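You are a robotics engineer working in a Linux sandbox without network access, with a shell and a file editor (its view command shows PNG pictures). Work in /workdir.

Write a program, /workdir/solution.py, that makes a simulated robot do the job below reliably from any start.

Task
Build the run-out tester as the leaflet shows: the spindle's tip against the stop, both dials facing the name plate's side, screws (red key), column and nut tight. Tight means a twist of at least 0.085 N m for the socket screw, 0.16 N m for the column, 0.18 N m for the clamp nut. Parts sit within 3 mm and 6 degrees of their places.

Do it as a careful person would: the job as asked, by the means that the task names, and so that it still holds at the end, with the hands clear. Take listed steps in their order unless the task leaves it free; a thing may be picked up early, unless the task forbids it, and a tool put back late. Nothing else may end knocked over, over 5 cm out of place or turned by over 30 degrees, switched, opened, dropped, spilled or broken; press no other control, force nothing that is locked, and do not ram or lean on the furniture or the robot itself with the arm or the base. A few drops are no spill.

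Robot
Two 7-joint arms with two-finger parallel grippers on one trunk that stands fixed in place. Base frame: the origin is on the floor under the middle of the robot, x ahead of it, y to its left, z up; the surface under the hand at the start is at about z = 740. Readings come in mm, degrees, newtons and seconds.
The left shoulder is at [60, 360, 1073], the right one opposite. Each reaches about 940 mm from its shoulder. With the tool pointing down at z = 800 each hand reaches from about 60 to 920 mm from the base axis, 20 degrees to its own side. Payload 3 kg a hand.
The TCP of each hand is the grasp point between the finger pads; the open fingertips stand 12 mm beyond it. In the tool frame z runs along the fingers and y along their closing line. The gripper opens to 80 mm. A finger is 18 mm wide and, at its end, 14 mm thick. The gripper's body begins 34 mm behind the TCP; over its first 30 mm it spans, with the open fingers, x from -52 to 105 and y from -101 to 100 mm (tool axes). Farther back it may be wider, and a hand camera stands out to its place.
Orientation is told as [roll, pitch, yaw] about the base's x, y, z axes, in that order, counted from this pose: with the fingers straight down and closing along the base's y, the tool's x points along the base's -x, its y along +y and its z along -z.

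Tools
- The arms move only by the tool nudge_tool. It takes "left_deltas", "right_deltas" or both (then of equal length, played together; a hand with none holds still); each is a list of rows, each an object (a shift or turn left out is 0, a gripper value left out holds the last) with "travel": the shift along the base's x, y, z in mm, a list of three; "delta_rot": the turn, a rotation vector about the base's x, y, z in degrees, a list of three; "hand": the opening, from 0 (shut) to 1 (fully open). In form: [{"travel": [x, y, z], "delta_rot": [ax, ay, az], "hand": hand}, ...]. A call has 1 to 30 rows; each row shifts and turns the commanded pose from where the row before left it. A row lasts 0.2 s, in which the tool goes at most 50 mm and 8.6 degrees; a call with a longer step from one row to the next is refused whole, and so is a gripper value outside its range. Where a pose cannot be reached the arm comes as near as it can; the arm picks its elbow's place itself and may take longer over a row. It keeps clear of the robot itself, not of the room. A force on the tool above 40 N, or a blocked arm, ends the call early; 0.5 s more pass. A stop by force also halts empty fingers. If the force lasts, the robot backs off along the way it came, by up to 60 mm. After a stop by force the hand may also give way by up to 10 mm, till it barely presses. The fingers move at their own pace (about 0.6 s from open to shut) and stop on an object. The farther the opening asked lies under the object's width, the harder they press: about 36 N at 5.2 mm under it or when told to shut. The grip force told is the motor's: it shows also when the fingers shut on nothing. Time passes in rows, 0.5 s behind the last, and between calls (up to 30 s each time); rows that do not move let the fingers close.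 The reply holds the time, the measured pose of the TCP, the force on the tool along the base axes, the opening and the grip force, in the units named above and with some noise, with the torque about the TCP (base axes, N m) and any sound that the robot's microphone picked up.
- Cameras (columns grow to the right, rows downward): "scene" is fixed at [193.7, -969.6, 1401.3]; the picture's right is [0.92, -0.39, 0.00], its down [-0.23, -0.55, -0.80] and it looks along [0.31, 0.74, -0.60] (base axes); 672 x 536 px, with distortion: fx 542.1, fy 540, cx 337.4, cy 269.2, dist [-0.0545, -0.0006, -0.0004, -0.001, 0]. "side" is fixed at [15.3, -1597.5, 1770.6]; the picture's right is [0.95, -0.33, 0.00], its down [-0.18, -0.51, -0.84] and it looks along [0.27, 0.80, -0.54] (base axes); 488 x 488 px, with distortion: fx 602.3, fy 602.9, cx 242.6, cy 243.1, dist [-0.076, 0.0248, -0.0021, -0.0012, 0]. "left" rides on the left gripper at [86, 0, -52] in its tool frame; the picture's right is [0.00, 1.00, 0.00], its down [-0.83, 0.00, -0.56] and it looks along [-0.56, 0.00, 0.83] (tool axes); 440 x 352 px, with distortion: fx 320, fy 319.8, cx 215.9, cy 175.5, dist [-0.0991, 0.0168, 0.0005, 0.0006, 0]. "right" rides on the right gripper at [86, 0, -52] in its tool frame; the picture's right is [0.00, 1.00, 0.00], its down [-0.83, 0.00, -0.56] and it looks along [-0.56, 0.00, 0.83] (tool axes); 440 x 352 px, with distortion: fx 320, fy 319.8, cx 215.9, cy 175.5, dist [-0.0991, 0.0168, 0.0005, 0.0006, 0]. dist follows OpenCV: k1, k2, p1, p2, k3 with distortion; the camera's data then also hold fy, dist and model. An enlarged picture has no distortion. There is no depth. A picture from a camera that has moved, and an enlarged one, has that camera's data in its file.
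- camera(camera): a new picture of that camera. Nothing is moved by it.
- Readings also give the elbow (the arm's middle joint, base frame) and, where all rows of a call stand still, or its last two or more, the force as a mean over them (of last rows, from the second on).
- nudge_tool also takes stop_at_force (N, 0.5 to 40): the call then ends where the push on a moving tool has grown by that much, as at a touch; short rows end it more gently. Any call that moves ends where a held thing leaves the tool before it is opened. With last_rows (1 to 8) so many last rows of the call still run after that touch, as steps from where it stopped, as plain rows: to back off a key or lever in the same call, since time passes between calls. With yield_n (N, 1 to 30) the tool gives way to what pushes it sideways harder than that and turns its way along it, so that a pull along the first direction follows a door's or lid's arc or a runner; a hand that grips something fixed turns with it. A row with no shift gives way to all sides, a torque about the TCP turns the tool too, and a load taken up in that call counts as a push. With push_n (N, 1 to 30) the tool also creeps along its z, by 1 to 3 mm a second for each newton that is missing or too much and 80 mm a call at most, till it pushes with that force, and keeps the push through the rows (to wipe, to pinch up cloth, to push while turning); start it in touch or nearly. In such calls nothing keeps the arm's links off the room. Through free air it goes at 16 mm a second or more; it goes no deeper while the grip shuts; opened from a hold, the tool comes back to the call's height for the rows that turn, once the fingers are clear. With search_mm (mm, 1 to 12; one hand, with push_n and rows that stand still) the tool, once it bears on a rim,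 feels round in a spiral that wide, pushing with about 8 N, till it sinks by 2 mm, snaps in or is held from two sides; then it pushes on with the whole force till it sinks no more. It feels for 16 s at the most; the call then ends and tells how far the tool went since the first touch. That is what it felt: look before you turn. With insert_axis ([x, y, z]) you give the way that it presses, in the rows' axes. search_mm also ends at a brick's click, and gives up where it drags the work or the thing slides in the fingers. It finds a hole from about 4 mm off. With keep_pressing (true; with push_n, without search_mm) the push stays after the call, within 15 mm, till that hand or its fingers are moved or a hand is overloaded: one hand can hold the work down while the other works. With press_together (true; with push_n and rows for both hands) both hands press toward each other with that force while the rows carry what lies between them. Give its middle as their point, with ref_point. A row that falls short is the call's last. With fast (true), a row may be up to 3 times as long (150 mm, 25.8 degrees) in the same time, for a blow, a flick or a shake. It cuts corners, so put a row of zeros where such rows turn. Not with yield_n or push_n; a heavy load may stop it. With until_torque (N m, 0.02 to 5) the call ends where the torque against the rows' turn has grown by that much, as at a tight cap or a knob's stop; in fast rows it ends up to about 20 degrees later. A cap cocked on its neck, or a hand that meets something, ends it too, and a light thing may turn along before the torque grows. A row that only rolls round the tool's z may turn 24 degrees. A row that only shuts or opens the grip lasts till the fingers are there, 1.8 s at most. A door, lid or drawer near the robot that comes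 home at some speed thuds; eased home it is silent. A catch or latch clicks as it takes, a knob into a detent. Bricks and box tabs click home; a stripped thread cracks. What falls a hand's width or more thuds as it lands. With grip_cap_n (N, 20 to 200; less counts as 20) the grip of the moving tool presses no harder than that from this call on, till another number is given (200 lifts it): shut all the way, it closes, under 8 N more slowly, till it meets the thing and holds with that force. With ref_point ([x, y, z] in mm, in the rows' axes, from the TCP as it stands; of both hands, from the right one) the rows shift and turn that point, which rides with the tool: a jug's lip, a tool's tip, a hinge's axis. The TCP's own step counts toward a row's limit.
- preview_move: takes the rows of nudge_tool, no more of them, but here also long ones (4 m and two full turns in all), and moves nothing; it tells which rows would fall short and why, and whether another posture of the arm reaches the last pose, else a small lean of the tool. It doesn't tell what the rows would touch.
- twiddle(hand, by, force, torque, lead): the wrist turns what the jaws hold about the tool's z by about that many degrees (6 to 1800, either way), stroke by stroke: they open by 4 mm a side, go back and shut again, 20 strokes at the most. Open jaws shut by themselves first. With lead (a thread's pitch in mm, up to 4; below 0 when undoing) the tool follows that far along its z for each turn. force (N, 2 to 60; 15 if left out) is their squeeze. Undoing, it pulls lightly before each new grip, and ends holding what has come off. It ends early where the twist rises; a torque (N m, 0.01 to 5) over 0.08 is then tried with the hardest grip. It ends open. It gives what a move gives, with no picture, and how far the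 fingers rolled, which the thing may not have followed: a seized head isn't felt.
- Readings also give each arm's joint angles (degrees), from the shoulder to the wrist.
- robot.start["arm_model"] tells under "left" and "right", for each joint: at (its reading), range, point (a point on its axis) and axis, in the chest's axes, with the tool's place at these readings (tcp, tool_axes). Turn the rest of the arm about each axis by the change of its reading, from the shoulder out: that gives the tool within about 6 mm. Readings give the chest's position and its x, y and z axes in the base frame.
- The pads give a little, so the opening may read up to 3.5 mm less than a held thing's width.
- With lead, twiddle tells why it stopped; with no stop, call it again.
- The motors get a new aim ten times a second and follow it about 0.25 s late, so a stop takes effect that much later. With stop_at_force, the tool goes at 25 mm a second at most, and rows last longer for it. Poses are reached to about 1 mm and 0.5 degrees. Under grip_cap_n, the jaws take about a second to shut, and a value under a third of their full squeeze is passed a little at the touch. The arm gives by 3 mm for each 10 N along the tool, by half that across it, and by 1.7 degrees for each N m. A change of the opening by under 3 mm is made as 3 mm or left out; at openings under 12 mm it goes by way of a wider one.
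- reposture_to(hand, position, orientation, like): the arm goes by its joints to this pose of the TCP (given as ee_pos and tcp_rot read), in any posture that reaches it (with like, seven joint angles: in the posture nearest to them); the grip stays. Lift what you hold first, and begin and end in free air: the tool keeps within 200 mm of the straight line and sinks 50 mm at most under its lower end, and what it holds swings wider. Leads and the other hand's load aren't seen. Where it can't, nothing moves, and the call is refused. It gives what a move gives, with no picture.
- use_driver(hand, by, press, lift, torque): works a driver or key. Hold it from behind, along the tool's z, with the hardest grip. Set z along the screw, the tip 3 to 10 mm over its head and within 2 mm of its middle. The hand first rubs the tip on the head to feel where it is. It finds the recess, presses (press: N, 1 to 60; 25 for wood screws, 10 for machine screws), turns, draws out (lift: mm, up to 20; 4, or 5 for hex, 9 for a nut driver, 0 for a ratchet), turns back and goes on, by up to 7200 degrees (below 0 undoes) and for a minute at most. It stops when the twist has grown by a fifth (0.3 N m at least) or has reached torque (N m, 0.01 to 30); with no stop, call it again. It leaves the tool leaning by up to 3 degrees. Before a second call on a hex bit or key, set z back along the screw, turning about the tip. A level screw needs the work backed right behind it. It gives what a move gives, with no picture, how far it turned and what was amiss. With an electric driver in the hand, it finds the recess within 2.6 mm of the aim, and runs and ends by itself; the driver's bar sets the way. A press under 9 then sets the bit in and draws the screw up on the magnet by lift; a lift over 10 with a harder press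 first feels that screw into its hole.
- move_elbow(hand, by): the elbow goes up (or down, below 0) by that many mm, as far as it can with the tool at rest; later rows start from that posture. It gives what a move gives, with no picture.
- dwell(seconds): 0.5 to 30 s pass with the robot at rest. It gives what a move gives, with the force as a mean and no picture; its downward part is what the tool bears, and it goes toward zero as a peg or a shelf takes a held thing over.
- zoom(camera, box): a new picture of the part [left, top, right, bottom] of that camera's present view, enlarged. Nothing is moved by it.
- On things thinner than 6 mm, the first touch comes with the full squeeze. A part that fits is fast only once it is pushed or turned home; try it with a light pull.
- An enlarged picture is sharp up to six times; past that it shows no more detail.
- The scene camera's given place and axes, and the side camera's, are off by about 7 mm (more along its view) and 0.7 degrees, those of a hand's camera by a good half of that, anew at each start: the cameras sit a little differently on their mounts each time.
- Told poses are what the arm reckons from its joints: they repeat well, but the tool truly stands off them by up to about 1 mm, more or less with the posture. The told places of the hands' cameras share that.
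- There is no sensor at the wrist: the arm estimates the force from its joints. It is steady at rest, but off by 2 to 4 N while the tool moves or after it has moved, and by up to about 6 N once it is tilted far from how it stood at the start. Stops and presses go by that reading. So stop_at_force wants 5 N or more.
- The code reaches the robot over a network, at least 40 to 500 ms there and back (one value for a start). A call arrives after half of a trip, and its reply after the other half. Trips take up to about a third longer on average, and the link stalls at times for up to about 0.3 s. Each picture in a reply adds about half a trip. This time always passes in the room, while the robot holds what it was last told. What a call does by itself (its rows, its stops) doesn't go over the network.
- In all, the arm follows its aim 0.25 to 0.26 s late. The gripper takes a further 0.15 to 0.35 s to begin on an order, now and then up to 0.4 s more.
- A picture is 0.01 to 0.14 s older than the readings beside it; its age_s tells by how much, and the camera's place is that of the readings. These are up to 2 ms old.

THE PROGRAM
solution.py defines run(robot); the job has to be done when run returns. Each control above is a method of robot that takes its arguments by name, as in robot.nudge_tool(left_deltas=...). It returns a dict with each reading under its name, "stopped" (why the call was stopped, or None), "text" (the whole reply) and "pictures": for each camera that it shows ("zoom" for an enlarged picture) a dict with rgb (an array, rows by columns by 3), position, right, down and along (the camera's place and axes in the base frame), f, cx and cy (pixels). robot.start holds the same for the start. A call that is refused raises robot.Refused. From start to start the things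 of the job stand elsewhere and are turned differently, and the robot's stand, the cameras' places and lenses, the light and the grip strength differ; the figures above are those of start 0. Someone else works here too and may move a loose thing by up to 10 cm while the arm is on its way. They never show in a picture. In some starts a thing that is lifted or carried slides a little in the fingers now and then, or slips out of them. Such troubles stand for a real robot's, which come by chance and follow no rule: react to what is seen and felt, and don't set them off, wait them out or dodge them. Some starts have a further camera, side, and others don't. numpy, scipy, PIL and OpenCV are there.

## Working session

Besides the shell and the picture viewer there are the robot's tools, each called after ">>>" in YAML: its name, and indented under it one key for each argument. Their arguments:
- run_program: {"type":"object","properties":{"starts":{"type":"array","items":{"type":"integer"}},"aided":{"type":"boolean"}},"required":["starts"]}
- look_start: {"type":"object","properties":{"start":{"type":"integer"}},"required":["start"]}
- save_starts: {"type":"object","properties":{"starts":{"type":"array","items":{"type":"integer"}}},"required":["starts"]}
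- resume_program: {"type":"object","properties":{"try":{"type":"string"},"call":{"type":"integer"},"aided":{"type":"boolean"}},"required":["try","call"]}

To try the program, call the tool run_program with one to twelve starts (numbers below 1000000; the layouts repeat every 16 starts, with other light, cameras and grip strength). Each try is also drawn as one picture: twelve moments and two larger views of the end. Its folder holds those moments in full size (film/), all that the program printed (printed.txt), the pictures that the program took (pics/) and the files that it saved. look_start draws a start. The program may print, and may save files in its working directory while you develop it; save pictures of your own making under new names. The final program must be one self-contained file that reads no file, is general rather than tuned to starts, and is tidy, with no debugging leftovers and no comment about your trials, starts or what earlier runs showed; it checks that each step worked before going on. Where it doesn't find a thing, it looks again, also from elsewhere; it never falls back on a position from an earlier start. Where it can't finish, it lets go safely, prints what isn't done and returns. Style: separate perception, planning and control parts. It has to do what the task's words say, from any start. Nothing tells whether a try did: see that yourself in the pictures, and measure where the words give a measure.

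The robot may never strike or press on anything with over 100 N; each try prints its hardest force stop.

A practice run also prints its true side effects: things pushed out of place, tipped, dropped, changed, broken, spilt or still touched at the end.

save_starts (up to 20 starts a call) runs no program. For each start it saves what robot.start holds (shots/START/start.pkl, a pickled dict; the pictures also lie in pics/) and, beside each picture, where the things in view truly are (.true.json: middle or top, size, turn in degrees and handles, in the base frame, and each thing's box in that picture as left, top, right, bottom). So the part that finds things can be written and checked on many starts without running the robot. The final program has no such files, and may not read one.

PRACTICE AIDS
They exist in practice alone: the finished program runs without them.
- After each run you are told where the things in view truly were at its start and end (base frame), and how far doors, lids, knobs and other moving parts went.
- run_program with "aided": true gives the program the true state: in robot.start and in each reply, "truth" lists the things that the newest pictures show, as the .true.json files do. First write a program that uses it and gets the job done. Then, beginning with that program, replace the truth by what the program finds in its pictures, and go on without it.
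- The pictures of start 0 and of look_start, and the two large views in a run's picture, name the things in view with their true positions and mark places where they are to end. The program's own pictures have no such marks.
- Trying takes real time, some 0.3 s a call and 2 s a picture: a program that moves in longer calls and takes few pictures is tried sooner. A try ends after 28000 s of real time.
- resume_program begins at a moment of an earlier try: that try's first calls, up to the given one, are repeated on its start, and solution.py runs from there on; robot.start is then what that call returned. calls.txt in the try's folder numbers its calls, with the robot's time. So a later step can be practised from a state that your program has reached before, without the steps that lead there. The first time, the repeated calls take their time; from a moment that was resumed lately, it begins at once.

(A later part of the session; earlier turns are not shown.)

```bash
cd /workdir && cat src/55_world.py src/25_leaflet.py && sed -n 1,400p src/40_search.py
```

```text
# ======================================================================================
# Planning: what is on the bench, and the room that it leaves
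# ======================================================================================

class Failure(Exception):
    """A step did not work."""


class Refusal(Failure):
    """The robot would not make a move."""


def over(fixture, points):
    """Which points lie over the base or a board."""
    half = (98, 73) if fixture.kind is BASE else (133, 153)
    return (np.abs(apply(inverse(fixture.T), points)[..., :2]) < half).all(axis=-1)


class World:
    """The things on the bench, as far as they are known."""

    def __init__(self):
        self.base = Thing(BASE)
        self.boards, self.scenery = [], []
        self.parts = [Thing(kind) for kind in PARTS for _ in range(kind.count)]
        self.built = []

    @property
    def fixtures(self):
        return [self.base] + self.boards + self.scenery

    def known(self, *but):
        return [part for part in self.parts if part.T is not None and part not in but]

    def things(self, *but):
        return [thing for thing in self.fixtures + self.parts if thing.T is not None and thing not in but]

    def loose(self, kind=None):
        return [part for part in self.parts if part not in self.built and kind in (None, part.kind)]

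    def holders(self, kind):
        return [board.T @ T for board in self.boards for holder, T in HOLDERS.get(kind, ()) if board.kind is holder]

    def in_holder(self, part):
        return any((np.array(unlike(part.kind, part.T, T)) < (4.5, 4)).all() for T in self.holders(part.kind))

    def unseen(self):
        """Stand-ins, in their holders, for the parts whose place is not known."""
        return [Thing(part.kind, T) for part in self.parts if part.T is None for T in self.holders(part.kind)]

    def move(self, fixture, T):
        """Gives a fixture a new pose; what is built on the base, or lies on a board, goes with it."""
        riders = self.built if fixture is self.base else \
            [part for part in self.known(*self.built) if over(fixture, part.centre) and part.centre[2] < BOARD_Z + 58]
        for part in riders:
            part.T = T @ inverse(fixture.T) @ part.T
        fixture.T = T

    @property
    def front(self):
        """The x at which the boards begin, a little way in from the bench's edge."""
        return min(apply(board.T, board.shape.corners)[:, 0].min() for board in self.boards)

    def near_edge(self, point):
        return point[0] < self.front + 70

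    def on_bench(self, points):
        """Which points lie near the boards or the base, and not before the bench's edge."""
        near = [thing.shape.distance(apply(inverse(thing.T), points)) < 170 for thing in self.boards + [self.base]]
        return np.any(near, axis=0) & (points[:, 0] > self.front - 60)

    def set_down(self, part):
        """Corrects the lean and the height of a part that all but rests on a board or the bench."""
        level = pose(part.centre, at_rest(part.kind, part.T[:3, :3])) @ pose(-part.shape.centre)
        if gap(level, part.T)[1] < max(3.5, 120 / part.shape.radius):
            part.T = level
        corners = apply(part.T, part.shape.corners)
        height = (corners[:, 2] - self.floor(corners)).min()
        if -3 < height < 1.2:
            part.T = shifted(part.T, -height * Z)

    def floor(self, points):
        """The height of the bench, the board or the base under each point."""
        return np.select([over(fixture, points) for fixture in [self.base] + self.boards], [BASE_Z, BOARD_Z, BOARD_Z], TABLE_Z)


class Room:
    """The free room among some things, and beside the links of an arm."""

    def __init__(self, things, links=np.zeros((0, 3))):
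        self.links = links
        self.items = [(thing.shape, inverse(thing.T), apply(thing.T, thing.shape.skin)) for thing in things]
        self.lows = np.array([skin.min(0) for *_, skin in self.items]).reshape(-1, 3)
        self.highs = np.array([skin.max(0) for *_, skin in self.items]).reshape(-1, 3)

    def near(self, low, high):
        return [self.items[i] for i in np.flatnonzero(((self.lows < high) & (self.highs > low)).all(axis=1))]

    def around(self, shape, T, most=15.0):
        """How far a shape at a pose is from everything, up to most; below 0 it collides."""
        corners, back = apply(T, shape.corners), inverse(T)
        low, high = corners.min(0) - most, corners.max(0) + most
        least = min(most, corners[:, 2].min() - TABLE_Z)
        if len(self.links):
            least = min(least, shape.distance(apply(back, self.links)).min() - LINK_RADIUS)
        for other, other_back, skin in self.near(low, high):
            if least < -1:
                break
            skin = skin[((skin > low) & (skin < high)).all(axis=1)]
            least = min(least, other.distance(apply(other_back, corners)).min(),
                        shape.distance(apply(back, skin)).min() if len(skin) else most)
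        return least

    def around_links(self, links, most=15.0):
        """The same for the links of an arm, which also have to keep off the trunk."""
        reach = LINK_RADIUS + most
        gaps = [reach, links[:, 2].min() - TABLE_Z, np.hypot(*links.T[:2]).min() - TRUNK_RADIUS]
        for other, back, skin in self.near(links.min(0) - reach, links.max(0) + reach):
            close = links[other.distance(apply(back, links)) < reach]
            if len(close):
                gaps.append(np.linalg.norm(skin[::4, None] - close, axis=2).min() if other.radius < 200 else
                            other.distance(apply(back, close)).min())
        if len(self.links):
            gaps.append(np.linalg.norm(links[:, None] - self.links, axis=2).min() - LINK_RADIUS)
        return min(gaps) - LINK_RADIUS

    def hides(self, point, eye):
        low, high = np.minimum(point, eye), np.maximum(point, eye)
        return any(shape.hides(apply(back, [point]), apply(back, eye), 1.0)[0] for shape, back, _ in self.near(low, high))

    def posture(self, chain, T):
        """The easiest posture that reaches a pose with its links clear, or None."""
        return next((q for q in chain.postures(T) if self.around_links(chain.links(q)) > 12), None)


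def lying_on(part, others):
    """Those of the others that lifting the part would lift or tip."""
    def hit(other):
        room = Room([other])
        now = room.around(part.shape, shifted(part.T, 3 * Z))
        return min(room.around(part.shape, shifted(part.T, rise * Z)) for rise in (7, 12, 20, 35)) < min(now, -1.0) \
            or now < -2.5

    return [other for other in others if other.centre[2] > part.centre[2] - 8 and hit(other)]


def at_rest(kind, R):
    """The rotation nearest to R in which a part can lie."""
    down, bottoms = -R[2], kind.shape.bottoms
    if kind.round:
        bottoms = np.column_stack([np.outer(np.hypot(*bottoms.T[:2]), unit(down[:2] + 1e-9)), bottoms[:, 2]])
    return aligning(R @ bottoms[np.argmax(bottoms @ down)], -Z) @ R


def resting_places(world, part, level, lift, count=20):
    """Poses of a part, turned as level, so far over spots on a board or between the two that have free room round them."""
    body = (part.shape.skin - part.shape.centre) @ level.T
    plan_view = thinned(body * (1, 1, 0), 5)
    things = world.things(part) + world.unseen()
    skins = np.vstack([apply(thing.T, thing.shape.skin) for thing in things])
    right, left = sorted(board.centre[1] for board in world.boards)
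    on_boards = [apply(board.T, (x, y, 0)) for board in world.boards for x in range(-105, 106, 15) for y in range(-120, 121, 15)]
    between = [(x, y, TABLE_Z) for x in range(400, 680, 15) for y in np.arange(right, left, 15)]
    rated = []
    for spots in (np.array(on_boards), np.array(between)):
        empty = [thing.shape.distance(apply(inverse(thing.T), spots + 5 * Z)) > 3 for thing in things]
        spots = spots[np.all(empty, axis=0) & (spots[:, 0] > max(400, world.front + 70))]
        if len(spots):
            clutter = cKDTree(skins[skins[:, 2] > spots[0, 2] - 3, :2])
            away = np.linalg.norm(spots - part.centre, axis=1)
            for yaw in (0, 45, -45, 90, -90):
                outline = plan_view @ turn(Z, yaw).T
                free = clutter.query((spots[:, None] + outline)[..., :2], distance_upper_bound=45)[0].min(axis=1).clip(0, 45)
                rated += [(away[i] / 25 - free[i], spots[i], yaw) for i in np.flatnonzero((free > 8) & (away > 40))]
    chosen = []
    for _, spot, yaw in sorted(rated, key=lambda entry: entry[0]):
        if len(chosen) < count and all(np.linalg.norm(spot - other) > 40 or yaw != turned for other, turned in chosen):
            chosen.append((spot, yaw))
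    return [pose(spot + (lift - body[:, 2].min()) * Z, turn(Z, yaw) @ level) @ pose(-part.shape.centre) for spot, yaw in chosen]
# ======================================================================================
# Models: what the leaflet shows
# ======================================================================================

@dataclass
class Thread:
    """A part's thread: how far it is screwed in, its pitch, and the twist (N m) at which it is tight.

    One that is turned by hand is gripped at grip_height, where it is width across, and tightened at pace degrees a row."""
    length: float
    pitch: float
    twist: float
    grip_height: float = None
    width: float = None
    pace: float = None

    @property
    def opening(self):
        return self.width + 8


@dataclass(eq=False)
class Seat:
    """Where a part goes, in the base's frame.

    entry: how far it is let down after it could first touch; mates: the kinds of parts that guide it;
    sag: how it leans under the gauge arm's weight till the nut is tight;
    finished: whether it has been tightened, or pushed home, where it needs that."""
    kind: Kind
    T: np.ndarray
    entry: float
    mates: tuple = ()
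    thread: Thread = None
    sag: np.ndarray = None
    part: Thing = None
    finished: bool = False

    @property
    def by_hand(self):
        return bool(self.thread and self.thread.width)

    @property
    def loose(self):
        """The part's pose before it is screwed in or pushed home."""
        return shifted(self.T, self.thread.length * Z if self.thread else 2.0 * X if self.kind is SPINDLE else 0)

    def poses(self):
        """The poses in which the part may be put in. The column's leave room for a first stroke beside the rod."""
        if self.kind is COLUMN:
            return [self.loose @ spin(Z, yaw) for yaw in (105, 120, 135, 285, 300, 315)]
        return same_poses(self.kind, self.loose)

    def rests(self, T):
        """The poses in which the part may stand once it has been let go of at T."""
        if self.thread:
            return [T] + [shifted(self.T, height * Z) for height in np.linspace(self.thread.length, 0, 4)]
        return [T] if self.sag is None else [self.T @ self.sag, self.T]


# The kind of part that shuts another in.
CAPTOR = {VEE: SCREW, ROD: ARM, SPINDLE: DIAL, COLUMN: SLEEVE, SLEEVE: ARM, ARM: WASHER, WASHER: NUT}


def leaflet_steps():
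    """The seats of each of the leaflet's steps, in its order."""
    on_column = lambda z: pose((*COLUMN_XY, z))
    return [
        [Seat(VEE, pose((x, VEE_Y, -POCKET_DEPTH)), POCKET_DEPTH) for x in POCKET_XS],
        [Seat(SCREW, pose((x, SCREW_Y, -11.6)), 9.4, (), Thread(6.0, 1.0, 0.085)) for x in POCKET_XS],
        [Seat(ROD, pose((*ROD_XY, -14)), 14), Seat(STOP, pose((*STOP_XY, -14)), 14)],
        [Seat(SPINDLE, pose((STOP_XY[0] + 6, VEE_Y, 27.66), frame(X, Z)), 6)],
        [Seat(COLUMN, on_column(0), 6.2, (), Thread(6.3, 1.5, 0.16, 67.5, 18, 20))],
        [Seat(SLEEVE, on_column(12), 82, (COLUMN,))],
        [Seat(ARM, on_column(62), 32, (COLUMN, ROD), sag=pose(1.75 * Z, turn(X, 7.2)))],
        [Seat(WASHER, on_column(74), 20, (COLUMN,), sag=pose((0, 0.8, 3.1), turn(X, 5.2)))],
        [Seat(NUT, on_column(82), 4.7, (COLUMN,), Thread(7.3, 1.25, 0.18, 18, 32.4, 4))],
        [Seat(DIAL, pose((x, VEE_Y, 100)), 42, (ARM,)) for x in (-29, 17)],
    ]
# ======================================================================================
# Perception: the search for things whose place is not known
# ======================================================================================

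FOUND = 0.3     # the least rating at which a thing counts as seen


def some(items, most):
    """At most so many of the items, evenly picked."""
    return items[np.linspace(0, len(items) - 1, min(len(items), most)).astype(int)]


def directions(count):
    """Unit vectors spread evenly over the sphere."""
    k = np.arange(count) + 0.5
    z = 1 - 2 * k / count
    return np.column_stack([np.sqrt(1 - z * z) * np.cos(2.39996 * k), np.sqrt(1 - z * z) * np.sin(2.39996 * k), z])


def cell_size(kind):
    return 1.0 if kind.shape.radius < 13 else 1.5 if kind.shape.radius < 35 else 2.0


@lru_cache(maxsize=None)
def usual_looks(kind):
    """The mean length of the edges, and the mean area, that a thing shows."""
    looks = [Looks(kind, kind.shape.centre + 330 * eye, 1.5 * cell_size(kind)) for eye in directions(20)]
    return np.mean([(look.length, look.area) for look in looks], axis=0)


class Looks:
    """How a shape looks from one eye, as points: edges, coloured spots, and a halo of other colours.

    A pattern's score is weights @ values + bias: the more it shows of what is there, the higher."""

    def __init__(self, kind, eye, cell, ceiling=np.inf):
        shape = kind.shape
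        edges, tangents = shape.outline(eye)
        flat = (edges - shape.centre) @ frame(eye - shape.centre, X)[:, :2]
        apart = np.sort(np.unique(np.floor(flat / cell), axis=0, return_index=True)[1])
        edges, tangents = edges[apart], tangents[apart]
        spots, normals, colours, areas = shape.face(eye)
        halo = shape.halo(eye, edges, tangents, cell)
        e, s, h = (some(np.flatnonzero(np.abs(points[:, 2]) < ceiling), most) for points, most in
                   ((edges, 110 if shape.radius > 100 else 70), (spots, 36), (halo, 24)))
        self.points = np.vstack([edges[e], spots[s], halo[h]])
        self.tangents, self.normals = tangents[e], normals[s]
        self.colours = DIRECTIONS + np.concatenate([colours[s], np.full(len(h), kind.colour)])
        self.length, self.area = len(edges) * cell, areas.sum()
        self.weights = np.concatenate([np.full(len(e), 1 / max(len(e), 1)), areas[s] / areas[s].sum(),
                                       np.full(len(h), -1 / max(len(h), 1))]).astype(np.float32)
        self.parts = np.repeat([0, 1, 2], [len(e), len(s), len(h)])

    def scaled(self, kind, power=0.8):
        """The weights and the bias of the score."""
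        length, area = (np.array([self.length, self.area]) / usual_looks(kind)) ** power
        return (self.weights * np.array([length, area, 0.4], np.float32)[self.parts]), -0.3 * length - 0.45 * area
< truncated lines 315-385 >
...iddle[i, 3] + res * np.arange(-n, n + 1) for i, n in enumerate(reach)))
    free = np.all([np.hypot(x - other.T[0, 3], y - other.T[1, 3]) > 150 for other in taken], axis=0)
    slide, rough = sliding(layers, reach), []
    for yaw in yaws:
        R = turn(Z, yaw)
        scores = free * slide(*looks.cells(lambda p: (p @ R.T)[:, :2] / res), looks.weights)
        k = np.unravel_index(scores.argmax(), scores.shape)
        rough.append((scores[k], pose((x[k], y[k], z), R)))
    things = [Thing(kind, T, score) for score, T in distinct(rough, kind, 3, 25, 20) if score > 0.5]
    for thing in things:
        fit([thing], views, (14, 9, 6), taken, [lying_flat(thing.T)], stride=2)
        thing.score += np.mean([m.residuals(thing.T)[1].mean() for m in (Matches(view, thing, 5, taken) for view in views)
                                if m.count >= 20] or [0])
    return max(things, key=lambda thing: thing.score, default=None)


def find_cloth(views, beyond):
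    """The blue rag that may lie on the bench beyond some x, as a low heap; or None."""
    res = 6.0
    layers, middle = ground_layers(views, TABLE_Z + 35, res)
    blue = cv2.morphologyEx((layers[DIRECTIONS + BLUE] > 0.5).astype(np.uint8), cv2.MORPH_OPEN, np.ones((7, 7), np.uint8))
    labels = cv2.connectedComponents(blue)[1]
    for label in 1 + np.argsort(-np.bincount(labels.ravel())[1:]):
        spread = res * (np.argwhere(labels == label)[:, ::-1] - np.array(blue.shape[::-1]) // 2) + middle[:2, 3]
        centre = spread.mean(0)
        if centre[0] > beyond and len(spread) * res ** 2 > 8000:
            levels = ((spread - centre + 25 * unit(spread - centre + 1e-6), 0), (0.6 * (spread - centre), 85))
            heap = [np.column_stack([outline, np.full(len(outline), z)]) for outline, z in levels]
            return Thing(Kind("rag", Shape(8, SOFT).solid(np.vstack(heap)), SOFT), pose((*centre, TABLE_Z)))
    return None


def identify(things, kinds, views):
    """Settles which of some oblong things is of which kind, and which way round each lies."""
    def best_way(thing, kind):
        ways = [Thing(kind, thing.T @ spin(Z, yaw)) for yaw in (0, 180)]
        return max(((edge_score(way, views)[0], way) for way in ways), key=lambda rated: rated[0])

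    options = [[best_way(thing, kind) for thing, kind in zip(order, kinds)] for order in itertools.permutations(things)]
    return [way for _, way in max(options, key=lambda option: sum(score for score, _ in option))]


@lru_cache(maxsize=None)
def patterns(kind):
    """The kind's patterns in a patch from all sides: (rotation in the patch's axes, bias, layers, cells, weights)."""
    res, radius = cell_size(kind), kind.shape.radius
    if kind.round:
        tilts = np.radians(np.arange(0, 181, 10))
        eyes = np.column_stack([np.sin(tilts), 0 * tilts, np.cos(tilts)])
    else:
        eyes = directions(170)
    rolls = np.array([turn(Z, a) for a in np.linspace(0, 360, int(np.clip(2.2 * radius / res, 24, 60)), endpoint=False)])
    found = []
    for eye in eyes:
        looks = Looks(kind, kind.shape.centre + 330 * eye, 1.5 * res)
        weights, bias = looks.scaled(kind)
        rotations = rolls @ frame(eye, Z).T

        def project(points):
            q = (points - kind.shape.centre) @ rotations.transpose(0, 2, 1)
            return q[..., :2] * 330 / (330 - q[..., 2:]) / res

        found += [(R, bias, numbers, cells, weights) for R, numbers, cells in zip(rotations, *looks.cells(project))]
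    return found


class Evidence:
    """Some views, and what in them is not explained by the things that are already known."""

    def __init__(self, views, fixtures, known):
        self.views, self.things = views, list(fixtures)
        boards = [thing for thing in fixtures if thing.kind.colour == WOOD]
        self.colours = [view.colours(boards) for view in views]
        self.covered = [view.silhouette(view.hands, 3) for view in views]
        for view, colours in zip(views, self.colours):
            self.discount(view, colours, fixtures)
        for thing in known:
            self.explain(thing)

    @staticmethod
    def discount(view, colours, fixtures):
        """Takes out what only looks like a part: the grey fixtures, the base's dark sides, and holes."""
        colours[view.silhouette([thing for thing in fixtures if thing.kind.colour == GREY], 1), LIGHT] = 0.3
        dark = view.silhouette([thing for thing in fixtures if thing.kind.colour == GREY], 2).astype(np.uint8)
        for thing in fixtures:
            pixels = lambda points: np.rint(view.project(apply(thing.T, points))).astype(np.int32)
            if thing.kind is BASE:
                cv2.fillConvexPoly(dark, pixels(rectangle((-97, 97), (-72, 72), 0)), 0)
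            for centre, radius in thing.shape.holes:
                cv2.circle(dark, pixels(centre).tolist(), int(min(radius * view.scale(apply(thing.T, centre)) + 2, 99)), 1, -1)
        colours[dark > 0, DARK] *= 0.3

    def explain(self, thing):
        self.things.append(thing)
        for view, colours in zip(self.views, self.colours):
            colours[view.silhouette([thing], 1), :WOOD] *= 0.2

    def places(self, kind, allowed, most):
        """Where blobs of the kind's colour and size lie, the plainest first."""
        size = np.sqrt(usual_looks(kind)[1])
        found = []
        for view, colours, covered in zip(self.views, self.colours, self.covered):
            sigma = float(np.clip(0.3 * size * view.scale(view.on_level([view.c], BOARD_Z)[0]), 1.5, 40))
            image = colours[..., kind.colour] * ~covered
            blobs = cv2.GaussianBlur(image, (0, 0), sigma) - cv2.GaussianBlur(image, (0, 0), 3 * sigma)
            v, u = np.nonzero((blobs == cv2.dilate(blobs, np.ones((int(2 * sigma) | 1,) * 2, np.uint8))) & (blobs > 0.05))
            if len(u):
                points = view.on_level(np.column_stack([u, v]), BOARD_Z + 8)
                keep = allowed(points)
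                found += zip(blobs[v, u][keep], points[keep])
        merged = []
        for strength, point in sorted(found, key=lambda f: -f[0]):
            near = [m for m in merged if np.linalg.norm(m[1] / m[0] - point) < 0.45 * kind.shape.radius + 6]
            if near:
                near[0][:] = near[0][0] + strength, near[0][1] + strength * point
            else:
                merged.append([strength, strength * point])
        return [total / strength for strength, total in sorted(merged, key=lambda m: -m[0])[:most]]

    def patch(self, number, point, res, half):
        """A view's patch that faces its camera; what stands in front of the point's level is blanked out."""
        view = self.views[number]
        patch = Patch(view, self.colours[number], self.covered[number], pose(point, frame(view.eye - point, X)), res, half)
        sight = patch.points.reshape(-1, 3) - view.eye
        level = view.eye + sight * ((point[2] + 4 - view.eye[2]) / np.minimum(sight[:, 2:], -1e-3))
        patch.blank(~view.sees(level, self.things).reshape(patch.valid.shape))
        return patch

    def guesses(self, kind, point):
        """Rough rated poses of a thing near a point: its patterns are slid over each view, and the views vote."""
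        res, shape = cell_size(kind), kind.shape
        reach = 2 * int((0.5 * shape.radius + 14) / res / 2)
        patches = [self.patch(i, point, res, int(shape.radius / res) + reach + 4)
                   for i, view in enumerate(self.views) if view.inside(view.project(point), 3)]
        patches = sorted(patches, key=lambda patch: -patch.valid.mean())[:3]
        if not patches:
            return []
        rotations = np.array([R for R, *_ in patterns(kind)])
        tried = patches[0].T[:3, :3] @ rotations
        signature = lambda R: R[:, :, 2] if kind.round else R.reshape(-1, 9)
        steps = np.arange(-reach, reach + 1, 1.5) * res
        centres = point + np.array(list(itertools.product(steps, steps, steps[::2] * 1.3)))
        centres = centres[(centres[:, 2] > TABLE_Z) & (np.linalg.norm(centres - point, axis=1) < 1.1 * reach * res)]
        votes = []
        for patch in patches:
            slide = sliding(patch.layers, reach, 2)
            scores = np.array([slide(*pattern).ravel() + np.float32(bias) for _, bias, *pattern in patterns(kind)])
            nearest = cKDTree(signature(patch.T[:3, :3] @ rotations)).query(signature(tried))[1]
            u, v = np.clip(np.rint((patch.cells(centres) + reach) / 2).astype(int), 0, reach).T
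            votes.append((scores[nearest], v * (reach + 1) + u))
        hopeful = np.argsort(-sum(scores.max(axis=1) for scores, _ in votes))[:1200]
        lowest = ((shape.corners - shape.centre) @ tried[hopeful, 2].T).min(axis=0)[:, None] + centres[:, 2]
        total = sum(scores[hopeful][:, cell] for scores, cell in votes) / len(votes)
        total -= 0.02 * np.maximum(TABLE_Z - 2 - lowest, 0) + 0.004 * np.maximum(lowest - BOARD_Z - 2, 0)
        best = total.argmax(axis=1)
        rated = [(total[k, best[k]], pose(centres[best[k]], tried[hopeful[k]]) @ pose(-shape.centre))
                 for k in np.argsort(-total.max(axis=1))[:60]]
        return distinct(rated, kind, 7, 4, 17)

    def rate(self, thing, expected=False):
        """How well a thing at its pose explains the views (1 is very well); and how many views' worth show it.

        A pose that shows more of the thing rates higher, unless the thing is expected to be just there."""
        total = shares = 0.0
        for view, colours in zip(self.views, self.colours):
            matches = Matches(view, thing, 1.0, self.things)
            if matches.count < 4:
                continue
            looks = Looks(thing.kind, apply(inverse(thing.T), view.eye), 1.5 * cell_size(thing.kind))
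            weights, bias = looks.scaled(thing.kind, 0.0 if expected else 0.8)
            points = apply(thing.T, looks.points[looks.parts > 0])
            seen = view.sees(points, self.things)
            u, v = np.rint(view.project(points[seen])).astype(int).T
            paint = np.where(looks.parts[looks.parts > 0] == 1, 0.7, 0.1)
            paint[seen] = colours[v, u, looks.colours[seen] - DIRECTIONS]
            upright = np.flatnonzero(np.abs(looks.normals @ thing.T[2, :3]) < 0.1)
            mirrors = upright[looks.colours[upright] == DIRECTIONS + LIGHT]       # they show the bench's colours
            paint[mirrors] = np.maximum(paint[mirrors], 0.55 * (abs(thing.T[2, 2]) > 0.95))
            edges = np.full(len(looks.tangents), 1.6 * matches.residuals(thing.T)[1].mean())
            total += matches.share * (weights @ np.concatenate([edges, paint]) + bias)
            shares += matches.share
        sunk = max([TABLE_Z - apply(thing.T, thing.shape.corners)[:, 2].min()] +
                   [overlap(thing, other) for other in self.things if other.kind.shape.radius > 100 and not stowed(thing, other)])
        afloat = 0 if expected else min([apply(thing.T, thing.shape.corners)[:, 2].min() - TABLE_Z] +
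                                        [-overlap(thing, other) for other in self.things])
        return total / (shares + 1e-9) - 0.08 * max(sunk - 2, 0) - 0.04 * np.clip(afloat - 5, 0, 15), shares

    def settle(self, kind, T, expected=False, doubts=((5, 5, 5), (15, 15, 15))):
        """The rating and the pose of a thing that is fitted from T on."""
        thing = Thing(kind, T)
        fit([thing], self.views, (4, 3, 2, 1.2), self.things, [Prior(T, *doubts)], stride=2)
        score, share = self.rate(thing, expected)
        return score * min(1.0, share / 0.8), thing.T

    def polish(self, kind, score, T):
        """Tries turned copies of a fitted pose, for as long as one of them fits better."""
        middle = pose(KEY_HANDLE * Z if kind is KEY else kind.shape.centre)
        turns = [spin(axis, a) for axis in ((X, Y) if kind.round else (X, Y, Z)) for a in (-25, 25, 180)]
        turns += [spin(Z, a) for a in (-55, 55, -90, 90, -130, 130) if kind is DIAL]
        turns += [spin(X, a) for a in range(15, 360, 15) if kind is KEY]
        while True:
            best = max((self.settle(kind, T @ middle @ S @ inverse(middle)) for S in turns), key=lambda rated: rated[0])
            if best[0] < score + 0.02:
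                return score, kind.likenesses(T)[0]
            score, T = best

    def search(self, kind, allowed, hints=(), most=4):
        """Rated poses of things of a kind, the best first. Hints are poses that are likely."""
        rated = [(score + 0.7, T) for score, T in (self.settle(kind, T, True, PLAY_IN_HOLDER) for T in hints) if score > FOUND]
        if len(rated) < kind.count:
            rough = [guess for point in self.places(kind, allowed, most) for guess in self.guesses(kind, point)]
            fitted = [self.settle(kind, T) for _, T in distinct(rough, kind, 3 * most + 2, 3, 12)]
            apart = distinct(fitted, kind, kind.count + 1, 0.5 * kind.shape.radius, 180)
            rated += [self.polish(kind, *entry) for entry in apart if entry[0] > FOUND - 0.15]
        return rated

    def find(self, things, allowed, hints=lambda kind: (), most=3):
        """Gives poses to as many of the things as it can, to the surest first."""
        for colour in dict.fromkeys(thing.kind.colour for thing in things):
            for attempt in range(2):
                missing = [thing for thing in things if thing.kind.colour == colour and thing.T is None]
                pool = [(score, kind, T) for kind in dict.fromkeys(thing.kind for thing in missing)
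                        for score, T in self.search(kind, allowed, hints(kind), most + kind.count) if score > FOUND]
                if not self.accept(missing, pool):
                    break

    def accept(self, missing, pool):
        """Hands out rated poses, which must not run into each other; tells whether any was taken."""
        taken = False
        while pool:
            score, kind, T = max(pool, key=lambda entry: entry[0] + 0.2 * np.log(entry[1].shape.radius))
            thing = next(thing for thing in missing if thing.kind is kind and thing.T is None)
            thing.T, thing.score, taken = T, score, True
            self.explain(thing)
            wanted = {thing.kind for thing in missing if thing.T is None}
            pool = [(self.rate(Thing(k, P))[0] if overlap(Thing(k, P), thing) > -10 else s, k, P) for s, k, P in pool
                    if k in wanted and overlap(Thing(k, P), thing) < 3]
            pool = [entry for entry in pool if entry[0] > FOUND]
        return taken


def overlap(thing, other):
    """How deep a thing lies in another."""
    if np.linalg.norm(thing.centre - other.centre) > thing.shape.radius + other.shape.radius:
        return -np.inf
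    return -thing.distance_to(other)


def stowed(thing, fixture):
    """Whether a thing stands upright over a fixture, so that it may be in a hole or on a peg."""
    return thing.T[2, 2] > 0.98 and thing.kind not in (VEE, ARM, SPINDLE) and thing.centre[2] > fixture.T[2, 3] + 3
```

```bash
cd /workdir && cat src/60_grasps.py
```

```text
# ======================================================================================
# Planning: how a part is taken, handed over and put in
# ======================================================================================

STAND_OFF = 45.0            # the straight way into and out of a grasp
FINGER_GAPS = ((6.0, 0.0), (3.5, 0.5), (2.0, 1.3))      # between each open finger and the part, with its cost
PAD_SPOTS = ((0, 3, 0.0), (0, 6, 0.2), (0, 8, 0.6), (0, 9.5, 1.2), (4.5, 7.5, 1.0), (-4.5, 7.5, 1.0))
HAND_OVER_COST = 3.5
AWKWARD = 7.0               # the cost of laying a part aside above which rougher grasps are weighed too
LIFT = 2.0                  # a part that is laid down is planned that far over the floor, and then felt down
HOVER = 10.0                # how far a part hangs over the first touch while it is looked at


def along_axis(width, *stations):
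    """Pinches across a round part, for (place on its axis, cost) pairs."""
    return [((0, 0, z), Y, width, cost) for z, cost in stations]


# Where a part can be pinched: (point, closing line, width, cost).
PINCHES = {
    VEE: [((0, -2, 19), X, 14, 0), ((0, -26, 4.7), X, 14, 1.2), ((0, 0, 24), Y, 30, 0.4), ((0, -11.5, 5), Y, 53, 1.5),
          ((0, 10, 17), Z, 34, 1.2), ((0, -10, 17), Z, 34, 1.2), ((0, -28, 4.7), Z, 9.4, 1.5)],
    SCREW: along_axis(9.9, (19, 0), (20, 0.3)) + along_axis(5.7, (5, 0.2), (3, 0.4)) + [((0, 0, 11), Z, 22, 1.5)],
    KEY: [((0, 0, KEY_HANDLE), Y, 15, 0), ((0, 0, 70), Y, 5.2, 2), ((0, 0, 70), X, 5.2, 2)],
    ROD: along_axis(8, (86, 0), (70, 0.2), (50, 0.3)),
    STOP: along_axis(12, (41, 0), (28, 0.3)) + along_axis(8, (4, 1)),
    SPINDLE: along_axis(8, *((z, abs(z - 78) / 50) for z in range(36, 101, 8))) + along_axis(11.8, (127, 0.8)),
    COLUMN: along_axis(18, (62, 0), (66, 0.3), (70, 1), (48, 0.1), (35, 0), (24, 0)) + along_axis(28.6, (6, 1))
    + along_axis(7.6, (84, 2.5)),
    SLEEVE: along_axis(28, (42, 0), (45, 0.3), (25, 0), (11, 0.2)) + [((0, 0, 25), Z, 50, 1.2)],
    ARM: [((0, y, 6), X, 32, abs(y + 30) / 40) for y in (-48, -34, -17, 0)]
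    + [((x, -70, 6), Y, 20, 1.5) for x in (-27, 27)] + [((0, y, 6), Z, 12, 1) for y in (-70, -48, -17)],
    WASHER: along_axis(28, (4, 0)) + [((8, 0, 4), Z, 8, 0.6)],
    NUT: along_axis(32.4, (12.5, 0), (15, 0.3)) + along_axis(20, (2.5, 1)) + [((0, 0, 10), Z, 20, 0.8)],
    DIAL: [((0, 0, z), Y, 18.2, 0) for z in (2, 9)] + [((0, 0, 0), turn(Y, a) @ X, 41, 0.3 + abs(a) / 60) for a in (0, 25, -25, 50, -50)]
    + [((0, 0, -37), turn(Z, a) @ X, 8, 0.9) for a in range(0, 180, 15)],
}


@dataclass(eq=False)
class Grasp:
    """A way to hold a part: T is the tool's pose in the part's frame. A family differs only in the way of approach."""
    T: np.ndarray
    width: float
    cost: float
    rough: bool = False
    family: tuple = ()

    @property
    def coaxial(self):
        return self.T[2, 2] < -0.9985 and np.hypot(*self.T[:2, 3]) < 2.5


@lru_cache(maxsize=None)
def grasps(kind):
    """The grasps that a kind's pinches allow, from all sides."""
    found = []
    for point, closing, width, cost in PINCHES[kind]:
        angles = range(0, 360, 15) if not kind.round or point[0] else (0,) if closing is Z else range(0, 181, 15)
        for angle, side in itertools.product(angles, (1, -1)):
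            approach = turn(closing, angle) @ frame(closing, -Z)[:, 0]
            R = frame(approach, np.cross(side * closing, approach))
            found += [Grasp(pose(point - R @ (x, 0, z), R), width, cost + extra + 0.15 * (angle % 90 != 0),
                            family=(point, width, x, z)) for x, z, extra in PAD_SPOTS]
    return found


def rough_grasps(part, square, heights):
    """Grasps from above in which the part may turn as the jaws shut: good enough to lift it out of a corner.

    Their yaws count from square; the fingertips go down to these shares of the part's height."""
    found, skin, radius = [], apply(part.T, part.shape.skin), part.shape.radius
    bulk = apply(part.T, part.shape.spots[0].mean(0))
    offsets = np.arange(-radius - 3, radius + 4, 1.5 if radius < 15 else 6)
    for yaw, pitch, offset, height in itertools.product(range(0, 360, 15), (0, 15, -15, 30, -30), offsets, heights):
        R = tool_rotation(square + yaw, pitch)
        T = pose(part.centre + offset * unit(R[:, 0] * (1, 1, 0)), R)
        T[2, 3] += skin[:, 2].min() + 0.5 + height * np.ptp(skin[:, 2]) - apply(T, hand_shape(10).corners)[:, 2].min()
        between = apply(inverse(T), skin)
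        between = between[(np.abs(between[:, 0]) < 9.5) & (between[:, 2] < 12.5)]
        inner = between[(np.abs(between[:, 0]) < 7.5) & (between[:, 2] < 9.5)]
        if len(inner) and np.ptp(inner[:, 0]) > 4 and np.ptp(between[:, 1]) < 62:
            width = np.ptp(between[:, 1])
            wedge = np.clip(width - np.ptp(inner[:, 1]) - 1, 0, 4)
            T = T @ pose(Y * (between[:, 1].min() + between[:, 1].max()) / 2)
            lever = np.linalg.norm((T[:3, 3] - bulk)[:2])
            found.append(Grasp(inverse(part.T) @ T, np.ceil(width), 1 + (3 * lever + width) / radius + 2 * height + wedge, True))
    return found


@lru_cache(maxsize=None)
def way_is_free(kind, grasp, finger_gap):
    """Whether the open fingers get in and out past the part itself, and only the pads touch it when they shut."""
    skin, hand = apply(inverse(grasp.T), kind.shape.skin), hand_shape(grasp.width + 2 * finger_gap)
    return (grasp.rough or hand_shape(grasp.width + 2).distance(skin).min() > 0.3) and \
        all(hand.distance(skin + d * Z).min() > 0.6 * min(finger_gap, 3.5) for d in (0, 8, 18, 30, STAND_OFF))


def same_poses(kind, T, step=15):
    """The poses that a part cannot tell from T; those of a round part include the ones with a level y axis."""
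    if not kind.round:
        return kind.likenesses(T)
    level = lambda P: pose(P[:3, 3], frame(P[:3, 2], Z if abs(P[2, 2]) < 0.99 else X))
    return [level(P) @ spin(Z, angle) for P in kind.likenesses(T) for angle in range(0, 360, step)]


@dataclass(eq=False)
class Contact:
    """An arm's tool at a part, with the opening at which it comes or goes and its posture."""
    arm: object
    grasp: Grasp
    part_pose: np.ndarray
    opening: float
    posture: np.ndarray
    cost: float

    @property
    def T(self):
        return self.part_pose @ self.grasp.T


@dataclass
class Plan:
    """Take, give and receive (None without a hand-over), and put."""
    cost: float
    take: Contact
    put: Contact
    give: Contact = None
    receive: Contact = None


@dataclass
class Push:
    """An arm's shut fingers come in, and then go by run_up to the tool pose T."""
    cost: float
    arm: object
    posture: np.ndarray
    T: np.ndarray
    run_up: np.ndarray

    @property
    def start(self):
        return shifted(self.T, -self.run_up)


def touching(point, way, R):
    """The tool pose, turned as R, at which the shut fingertips push on a point along a way."""
    corners = hand_shape(0).corners
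    tips = corners[corners[:, 2] > 0] @ R.T
    return pose(point - tips[tips @ way > (tips @ way).max() - 0.3].mean(0), R)


@dataclass
class Strokes:
    """An arm turns a part by span degrees at a time, from a pose and posture on; helper: where the other hand is."""
    cost: float
    arm: object
    posture: np.ndarray
    start: np.ndarray
    span: float
    helper: Push


def shunning(shunned, arm, T):
    """The cost of trying again what has failed."""
    return sum(5.0 for other, S in shunned if other is arm and (np.array(gap(S, T)) < (12, 25)).all())


class Site:
    """The ways in which the hands can get at a part in any of some poses. They are worked out when asked for.

    With entry, the part is let down that far into its place, and the camera should see the mouth at a slant."""

    def __init__(self, kind, ways, poses, things, entry=None, shunned=()):
        self.kind, self.poses, self.entry, self.shunned = kind, poses, entry, shunned
        self.rise = 20 if entry is None else entry + HOVER
        self.room = Room([thing for thing in things if thing.kind.colour != SOFT])
        self.soft = Room([thing for thing in things if thing.kind.colour == SOFT])
        downward = -np.array(poses)[:, 2, :3] @ np.array([grasp.T[:3, 2] for grasp in ways]).T
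        lean = np.degrees(np.arccos(np.clip(downward.T, -1, 1)))
        bounds = np.where(lean < 66, (0.5 if entry is None else 1.6) * (lean / 30) ** 2, np.inf)
        if entry is not None:
            self.mouths = np.array([kind.shape.foot(P) for P in poses]) + entry * Z
            cameras = np.array([(grasp.T @ CAMERA_IN_TOOL)[:, 3] for grasp in ways])
            eyes = np.einsum("pij,wj->wpi", np.array(poses)[:, :3], cameras) + self.rise * Z
            slant = np.degrees(np.arcsin(unit(eyes - self.mouths)[..., 2]))
            bounds += (np.maximum(40 - slant, 0) / 14) ** 2 + (np.maximum(slant - 65, 0) / 10) ** 2
        self.bounds = dict(zip(ways, bounds))
        self.least = {grasp: bounds.min() for grasp, bounds in self.bounds.items()}
        self.fit = lru_cache(maxsize=None)(self.fit)
        self.best = lru_cache(maxsize=None)(self.best)

    def fit(self, grasp, p):
        """The cost of the tightness round a grasp at the pose number p, and the best opening there."""
        T = self.poses[p] @ grasp.T
        best = np.inf, None
        for finger_gap, cost in FINGER_GAPS:
            hand = hand_shape(grasp.width + 2 * finger_gap)
            if cost < best[0] and self.room.around(hand, T, 1) > -0.5 and way_is_free(self.kind, grasp, finger_gap):
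                free = 5.0
                for step in [shifted(T, Z * z) for z in (4, 15, *range(30, int(self.rise), 20))] + \
                            [backed(T, d) for d in (12, 25, STAND_OFF)]:
                    free = min(free, self.room.around(hand, step, 5)) if free > 0.5 else free
                if free > 0.5:
                    cost += 0.12 * (5 - free) ** 2 + (self.soft.items != [] and self.soft.around(hand, T, 1) < 0)
                    best = min(best, (cost, grasp.width + 2 * finger_gap))
        if best[1] and self.entry is not None and \
                self.room.hides(self.mouths[p] + 2 * Z, apply(T, CAMERA_IN_TOOL[:3, 3]) + self.rise * Z):
            return best[0] + 3, best[1]
        return best

    def best(self, grasp, arm):
        """The best contact of an arm by a grasp, or None."""
        best, bounds = None, self.bounds[grasp]
        for p in np.argsort(bounds):
            if bounds[p] + 0.15 >= (best.cost if best else np.inf):
                break
            T = self.poses[p] @ grasp.T
            cost, opening = self.fit(grasp, p)
            cost += bounds[p] + shunning(self.shunned, arm, T)
            if cost < (best.cost if best else np.inf):
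                q = self.room.posture(arm.chain, T)
                if q is not None and cost + arm.chain.strain(q) < (best.cost if best else np.inf):
                    best = Contact(arm, grasp, self.poses[p], opening, q, cost + arm.chain.strain(q))
        return best


class Planner:
    """Finds the cheapest way to bring a part to one of some poses."""

    def __init__(self, world, arms):
        self.world, self.arms = world, arms
        self.shunned = []       # pairs of an arm and a tool pose that have failed

    def plan(self, part, goals, entry, coaxial=False):
        """The best plan, or None. coaxial: the tool has to be in line with the part when it is put in."""
        takes = Site(part.kind, grasps(part.kind), same_poses(part.kind, part.T), self.world.things(part), shunned=self.shunned)
        puts = self.puts(part, goals, entry, coaxial)
        best = self.direct(takes, puts)
        if best is None or best.cost > HAND_OVER_COST + 1:
            limit = best.cost if best else np.inf
            best = self.handed(self.contacts(takes, 0.8, limit), puts, limit) or best
        return best

    def pass_on(self, arm, goals, entry, coaxial):
        """A plan in which an arm hands the part that it holds to the other, or None."""
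        held = Contact(arm, arm.grasp, arm.load.T, arm.pinch + 7, arm.joints, 0)
        return self.handed([(0, held)], self.puts(arm.load, goals, entry, coaxial), np.inf)

    def puts(self, part, goals, entry, coaxial):
        ways = [grasp for grasp in grasps(part.kind) if grasp.coaxial or not coaxial]
        return Site(part.kind, ways, goals, self.world.things(part), entry, self.shunned)

    def aside(self, part):
        """A plan to lay a part down in the open, or None."""
        kind, things = part.kind, self.world.things(part)
        places = resting_places(self.world, part, at_rest(kind, part.T[:3, :3]), LIFT)
        square = heading(min(self.world.boards, key=part.distance_to).T[:3, 0])
        exact = [Grasp(inverse(part.T) @ P @ grasp.T, grasp.width, grasp.cost)
                 for P in same_poses(kind, part.T) for grasp in grasps(kind) if (P @ grasp.T)[2, 2] < -0.7]
        best = None
        for heights in ((), (0,), (0.4, 0.5, 0.6, 0.7)):
            if places and (best is None or best.cost > AWKWARD):
                ways = rough_grasps(part, square, heights) if heights else exact
                sites = [Site(kind, ways, poses, things, shunned=self.shunned) for poses in ([part.T], places) if ways]
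                best = sites and self.direct(*sites, best.cost if best else np.inf) or best
        return best

    def put(self, arm, goals, entry=None):
        """The best contact at one of some poses for the part that an arm holds, or None."""
        part, grasp = arm.load, arm.grasp
        return Site(part.kind, [grasp], goals, self.world.things(part), entry, self.shunned).best(grasp, arm) if goals else None

    def strokes(self, part, thread, helper=None):
        """The best strokes to screw a part down from above, while the other hand is at the push helper; or None."""
        things, hand, step = self.world.things(part), hand_shape(thread.opening), 7.5
        room = Room(things) if helper is None else \
            Room(things + [Thing(hand_kind(0), helper.T)], helper.arm.chain.links(helper.posture))
        arms = [arm for arm in self.arms if helper is None or arm is not helper.arm]
        needed = 2 if helper is None else 4
        tools = [pose(apply(part.T, thread.grip_height * Z), tool_rotation(-step * k)) for k in range(round(360 / step))]
        free = [all(room.around(hand, shifted(T, z * Z), 5) > needed for z in (-thread.length, 0, 15)) for T in tools]
        options = []
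        for arm, first in itertools.product(arms, range(1, len(tools))[::2]):
            way_in = helper is None or all(room.around(hand, shifted(tools[first], z * Z)) > 12 for z in (STAND_OFF, 90, 140))
            q = start = room.posture(arm.chain, tools[first]) if free[first - 1] and free[first] and way_in else None
            strain = 0.0
            for count in range(1, 17 if q is not None else 0):
                k = (first + count) % len(tools)
                q = arm.chain.trace(q, [tools[k]]) if free[k] else None
                if q is None or arm.chain.margin(q)[6] < 12:
                    break
                strain = max(strain, arm.chain.strain(q), arm.chain.strain(start))
                options.append(Strokes(strain - count * step / 40, arm, start, tools[first], count * step, helper))
        return min((option for option in options if option.span >= 40), key=lambda option: option.cost, default=None)

    def steadied_strokes(self, nut, thread, gauge_seat):
        """The best strokes for the nut while the other hand's fingertips bar the gauge arm from turning along; or None."""
        B, level = self.world.base.T, Thing(ARM, self.world.base.T @ gauge_seat.T)
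        room = Room(self.world.things(gauge_seat.part) + [level])
        touches = [touching(apply(level.T, ARM_FLANK), B[:3, 0], B[:3, :3] @ tool_rotation(yaw + half, -lean if half == 0 else lean))
                   for yaw in range(0, 91, 15) for lean in (52, 62, 72, 82) for half in (0, 180)]
        pushes = self.pushes(room, touches, B[:3, 0], 7, lambda T: 0)
        options = filter(None, (self.strokes(nut, thread, push) for push in pushes if push.cost < 5))
        return min(options, key=lambda option: option.cost + option.helper.cost, default=None)

    def spindle_push(self, seat):
        """The best push on the spindle's thick end that ends with the spindle home; or None."""
        B = self.world.base.T
        end = apply(B @ seat.T, seat.kind.shape.corners[:, 2].max() * Z)
        touches = [touching(end, -B[:3, 0], B[:3, :3] @ turn(Y, lean) @ tool_rotation(yaw)) for yaw in (0, 180) for lean in (0, 15, 30, 42)]
        return next(iter(self.pushes(Room(self.world.things(seat.part)), touches, -B[:3, 0], 9, lambda T: angle_between(T[:3, 2], -Z) / 60)), None)

    def pushes(self, room, touches, way, run_up, cost):
        """The pushes along a way that have room and are in reach, from some tool poses with their costs; the best first."""
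        found = []
        for T in touches:
            start = shifted(T, -run_up * way)
            if all(room.around(hand_shape(0), backed(start, d), 5) > 3 for d in (0, 12, 25, STAND_OFF)) and \
                    room.around(hand_shape(0), shifted(T, -2 * way), 2) > 1:
                for arm in self.arms:
                    q = room.posture(arm.chain, start)
                    if q is not None and room.posture(arm.chain, backed(start, STAND_OFF)) is not None:
                        found.append(Push(cost(T) + arm.chain.strain(q) + shunning(self.shunned, arm, T), arm, q, T, run_up * way))
        return sorted(found, key=lambda push: push.cost)

    def overreach(self, contact):
        """The cost of reaching over to the other arm's side."""
        return max(0.0, -contact.T[1, 3] * np.sign(contact.arm.chain.points[1, 1]) + 60) / 150

    def direct(self, takes, puts, limit=np.inf):
        """The best plan in which one hand takes and puts the part that costs less than limit, or None."""
        bound = lambda grasp: 1.5 * grasp.cost + takes.least[grasp] + puts.least[grasp]
        best = None
        for grasp in sorted(puts.least, key=bound):
            if bound(grasp) + 0.3 >= limit:
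                break
            for arm in self.arms:
                take = takes.best(grasp, arm)
                put = take and puts.best(grasp, arm)
                if put:
                    cost = 1.5 * grasp.cost + take.cost + put.cost + self.overreach(take)
                    if cost < limit:
                        limit, best = cost, Plan(cost, take, put)
        return best

    def contacts(self, site, weight, limit):
        """The best few contacts of each family at a site, with their costs; the grasp's own counts by weight."""
        bound = lambda grasp: weight * grasp.cost + site.least[grasp]
        found, taken = [], Counter()
        for grasp in sorted(site.least, key=bound):
            if bound(grasp) + HAND_OVER_COST >= limit:
                break
            if taken[grasp.family] < 8:
                contacts = list(filter(None, (site.best(grasp, arm) for arm in self.arms)))
                found += [(weight * grasp.cost + contact.cost + self.overreach(contact), contact) for contact in contacts]
                taken[grasp.family] += bool(contacts)
        return found

    def handed(self, takes, site, limit):
        """The best plan with a hand-over from one of the rated contacts takes that costs less than limit, or None."""
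        puts = takes and self.contacts(site, 1.2, limit - min(cost for cost, _ in takes))
        if not puts:
            return None
        turns = same_poses(site.kind, np.eye(4), 45)
        tools = np.array([[P @ put.grasp.T for P in turns] for _, put in puts])
        widths = np.array([[put.grasp.width] for _, put in puts])
        costs = np.array([[cost + a + HAND_OVER_COST for a, _ in puts] for cost, _ in takes])
        possible = np.array([tips_apart(take.grasp, tools, widths) & [[put.arm is not take.arm] for _, put in puts]
                             for _, take in takes]) & (costs < limit)[:, :, None]
        choices = np.argwhere(possible)
        best, tried = None, 0
        for t, p, k in choices[np.argsort(costs[choices[:, 0], choices[:, 1]], kind="stable")][:6000]:
            (_, take), (_, put), cost = takes[t], puts[p], costs[t, p]
            if cost + 0.3 >= limit or tried > (10 if best else 60):
                break
            tightness, opening = hands_apart(take.grasp, put.grasp, tuple(turns[k].ravel()))
            if cost + tightness < limit:
                tried += 1
                meeting = self.meeting(site, take, put, turns[k], opening)
                if meeting and cost + tightness + meeting[0].cost + meeting[1].cost < limit:
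                    limit = cost + tightness + meeting[0].cost + meeting[1].cost
                    best = Plan(limit, take, put, *meeting)
        return best

    def meeting(self, site, take, put, P, opening):
        """The two contacts of a hand-over, low over a free spot of the bench; or None."""
        room = site.room
        giver, taker = take.grasp.T[:3, 2], (P @ put.grasp.T)[:3, 2]
        across = -np.sign(take.arm.chain.points[1, 1]) * Y
        level = frame(across, -Z) @ frame(giver - taker, giver + taker).T

        def contacts(point, R):
            T = pose(point, R) @ pose(-take.grasp.T[:3, 3])
            found = []
            for arm, grasp, part_pose, width in ((take.arm, take.grasp, T, take.grasp.width + 7), (put.arm, put.grasp, T @ P, opening)):
                tool = part_pose @ grasp.T
                free = min(each.around(hand_shape(width), tool, 25) for each in (room, site.soft))
                q = room.posture(arm.chain, tool) if free > 20 else None
                if q is None or room.posture(arm.chain, backed(tool, STAND_OFF)) is None:
                    return None
                found.append(Contact(arm, grasp, part_pose, width, q,
                                     0.5 * arm.chain.strain(q) + 0.4 * max(tool[2, 2] + 0.7, 0)))
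            links = [contact.arm.chain.links(contact.posture) for contact in found]
            return found if Room([], links[0]).around_links(links[1]) > 10 else None

        rolls = (0, 30, -30, 60, -60) if angle_between(giver, taker) < 150 else range(0, 360, 45)
        turns = [turn(Z, yaw) @ turn(Y, roll) @ level for yaw in (0, 30, -30) for roll in rolls]
        rated = [(found[0].cost + found[1].cost, R) for R, found in ((R, contacts((480, 0, 980), R)) for R in turns) if found]
        spots = sorted(itertools.product((420, 480, 540), (-180, -90, 0, 90, 180), (860, 900, 940, 980)),
                       key=lambda p: p[2] - min(np.linalg.norm(p[:2] - self.world.base.centre[:2]), 170) + 0.1 * abs(p[1]))
        for cost, R in sorted(rated, key=lambda entry: entry[0])[:1]:
            for spot in spots:
                found = contacts(spot, R)
                if found and found[0].cost + found[1].cost < cost + 0.4:
                    return found
        return None


def tips_apart(giver, tools, widths):
    """A quick test of many tool poses on a part: whether their fingertips stay off those of a hand that holds it."""
    T = inverse(giver.T) @ tools
    apart = T[..., 2, 2] < 0.55
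    for x, side, out, z in itertools.product((-6.5, 0, 6.5), (-1, 1), (1, 12), (12, 2)):
        p = T[..., :3, 3] + x * T[..., :3, 0] + (side * (widths / 2 + out))[..., None] * T[..., :3, 1] + z * T[..., :3, 2]
        apart &= (np.abs(p[..., 0]) > 10.5) | (p[..., 2] > 13) | (np.abs(np.abs(p[..., 1]) - giver.width / 2 - 7) > 9)
    return apart


@lru_cache(maxsize=None)
def hands_apart(giver, taker, likeness):
    """The cost of the tightness between two hands on one part, and the opening for the one that takes it."""
    T = inverse(giver.T) @ np.reshape(likeness, (4, 4)) @ taker.T
    if T[2, 2] > 0.55:
        return np.inf, None
    high = shifted(np.eye(4), 2 * TABLE_Z * Z)
    for finger_gap, cost in FINGER_GAPS[:2]:
        free = 6.0
        moves = [(giver.width, taker.width + 2 * finger_gap, backed(T, d)) for d in (0, 10, 22, STAND_OFF)]
        moves += [(giver.width + 7, taker.width, shifted(T, d * Z)) for d in (0, 10, 22, STAND_OFF)]
        for giver_opening, taker_opening, P in moves:
            if free > 2.4:
                free = min(free, hand_room(round(giver_opening)).around(hand_shape(taker_opening), high @ P, 6))
        if free > 2.4:
            return cost + 0.15 * (6 - free) ** 2, taker.width + 2 * finger_gap
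    return np.inf, None


@lru_cache(maxsize=None)
def hand_room(opening):
    """The room round a hand that stands far above the bench."""
    return Room([Thing(hand_kind(opening), pose(2 * TABLE_Z * Z))])
```

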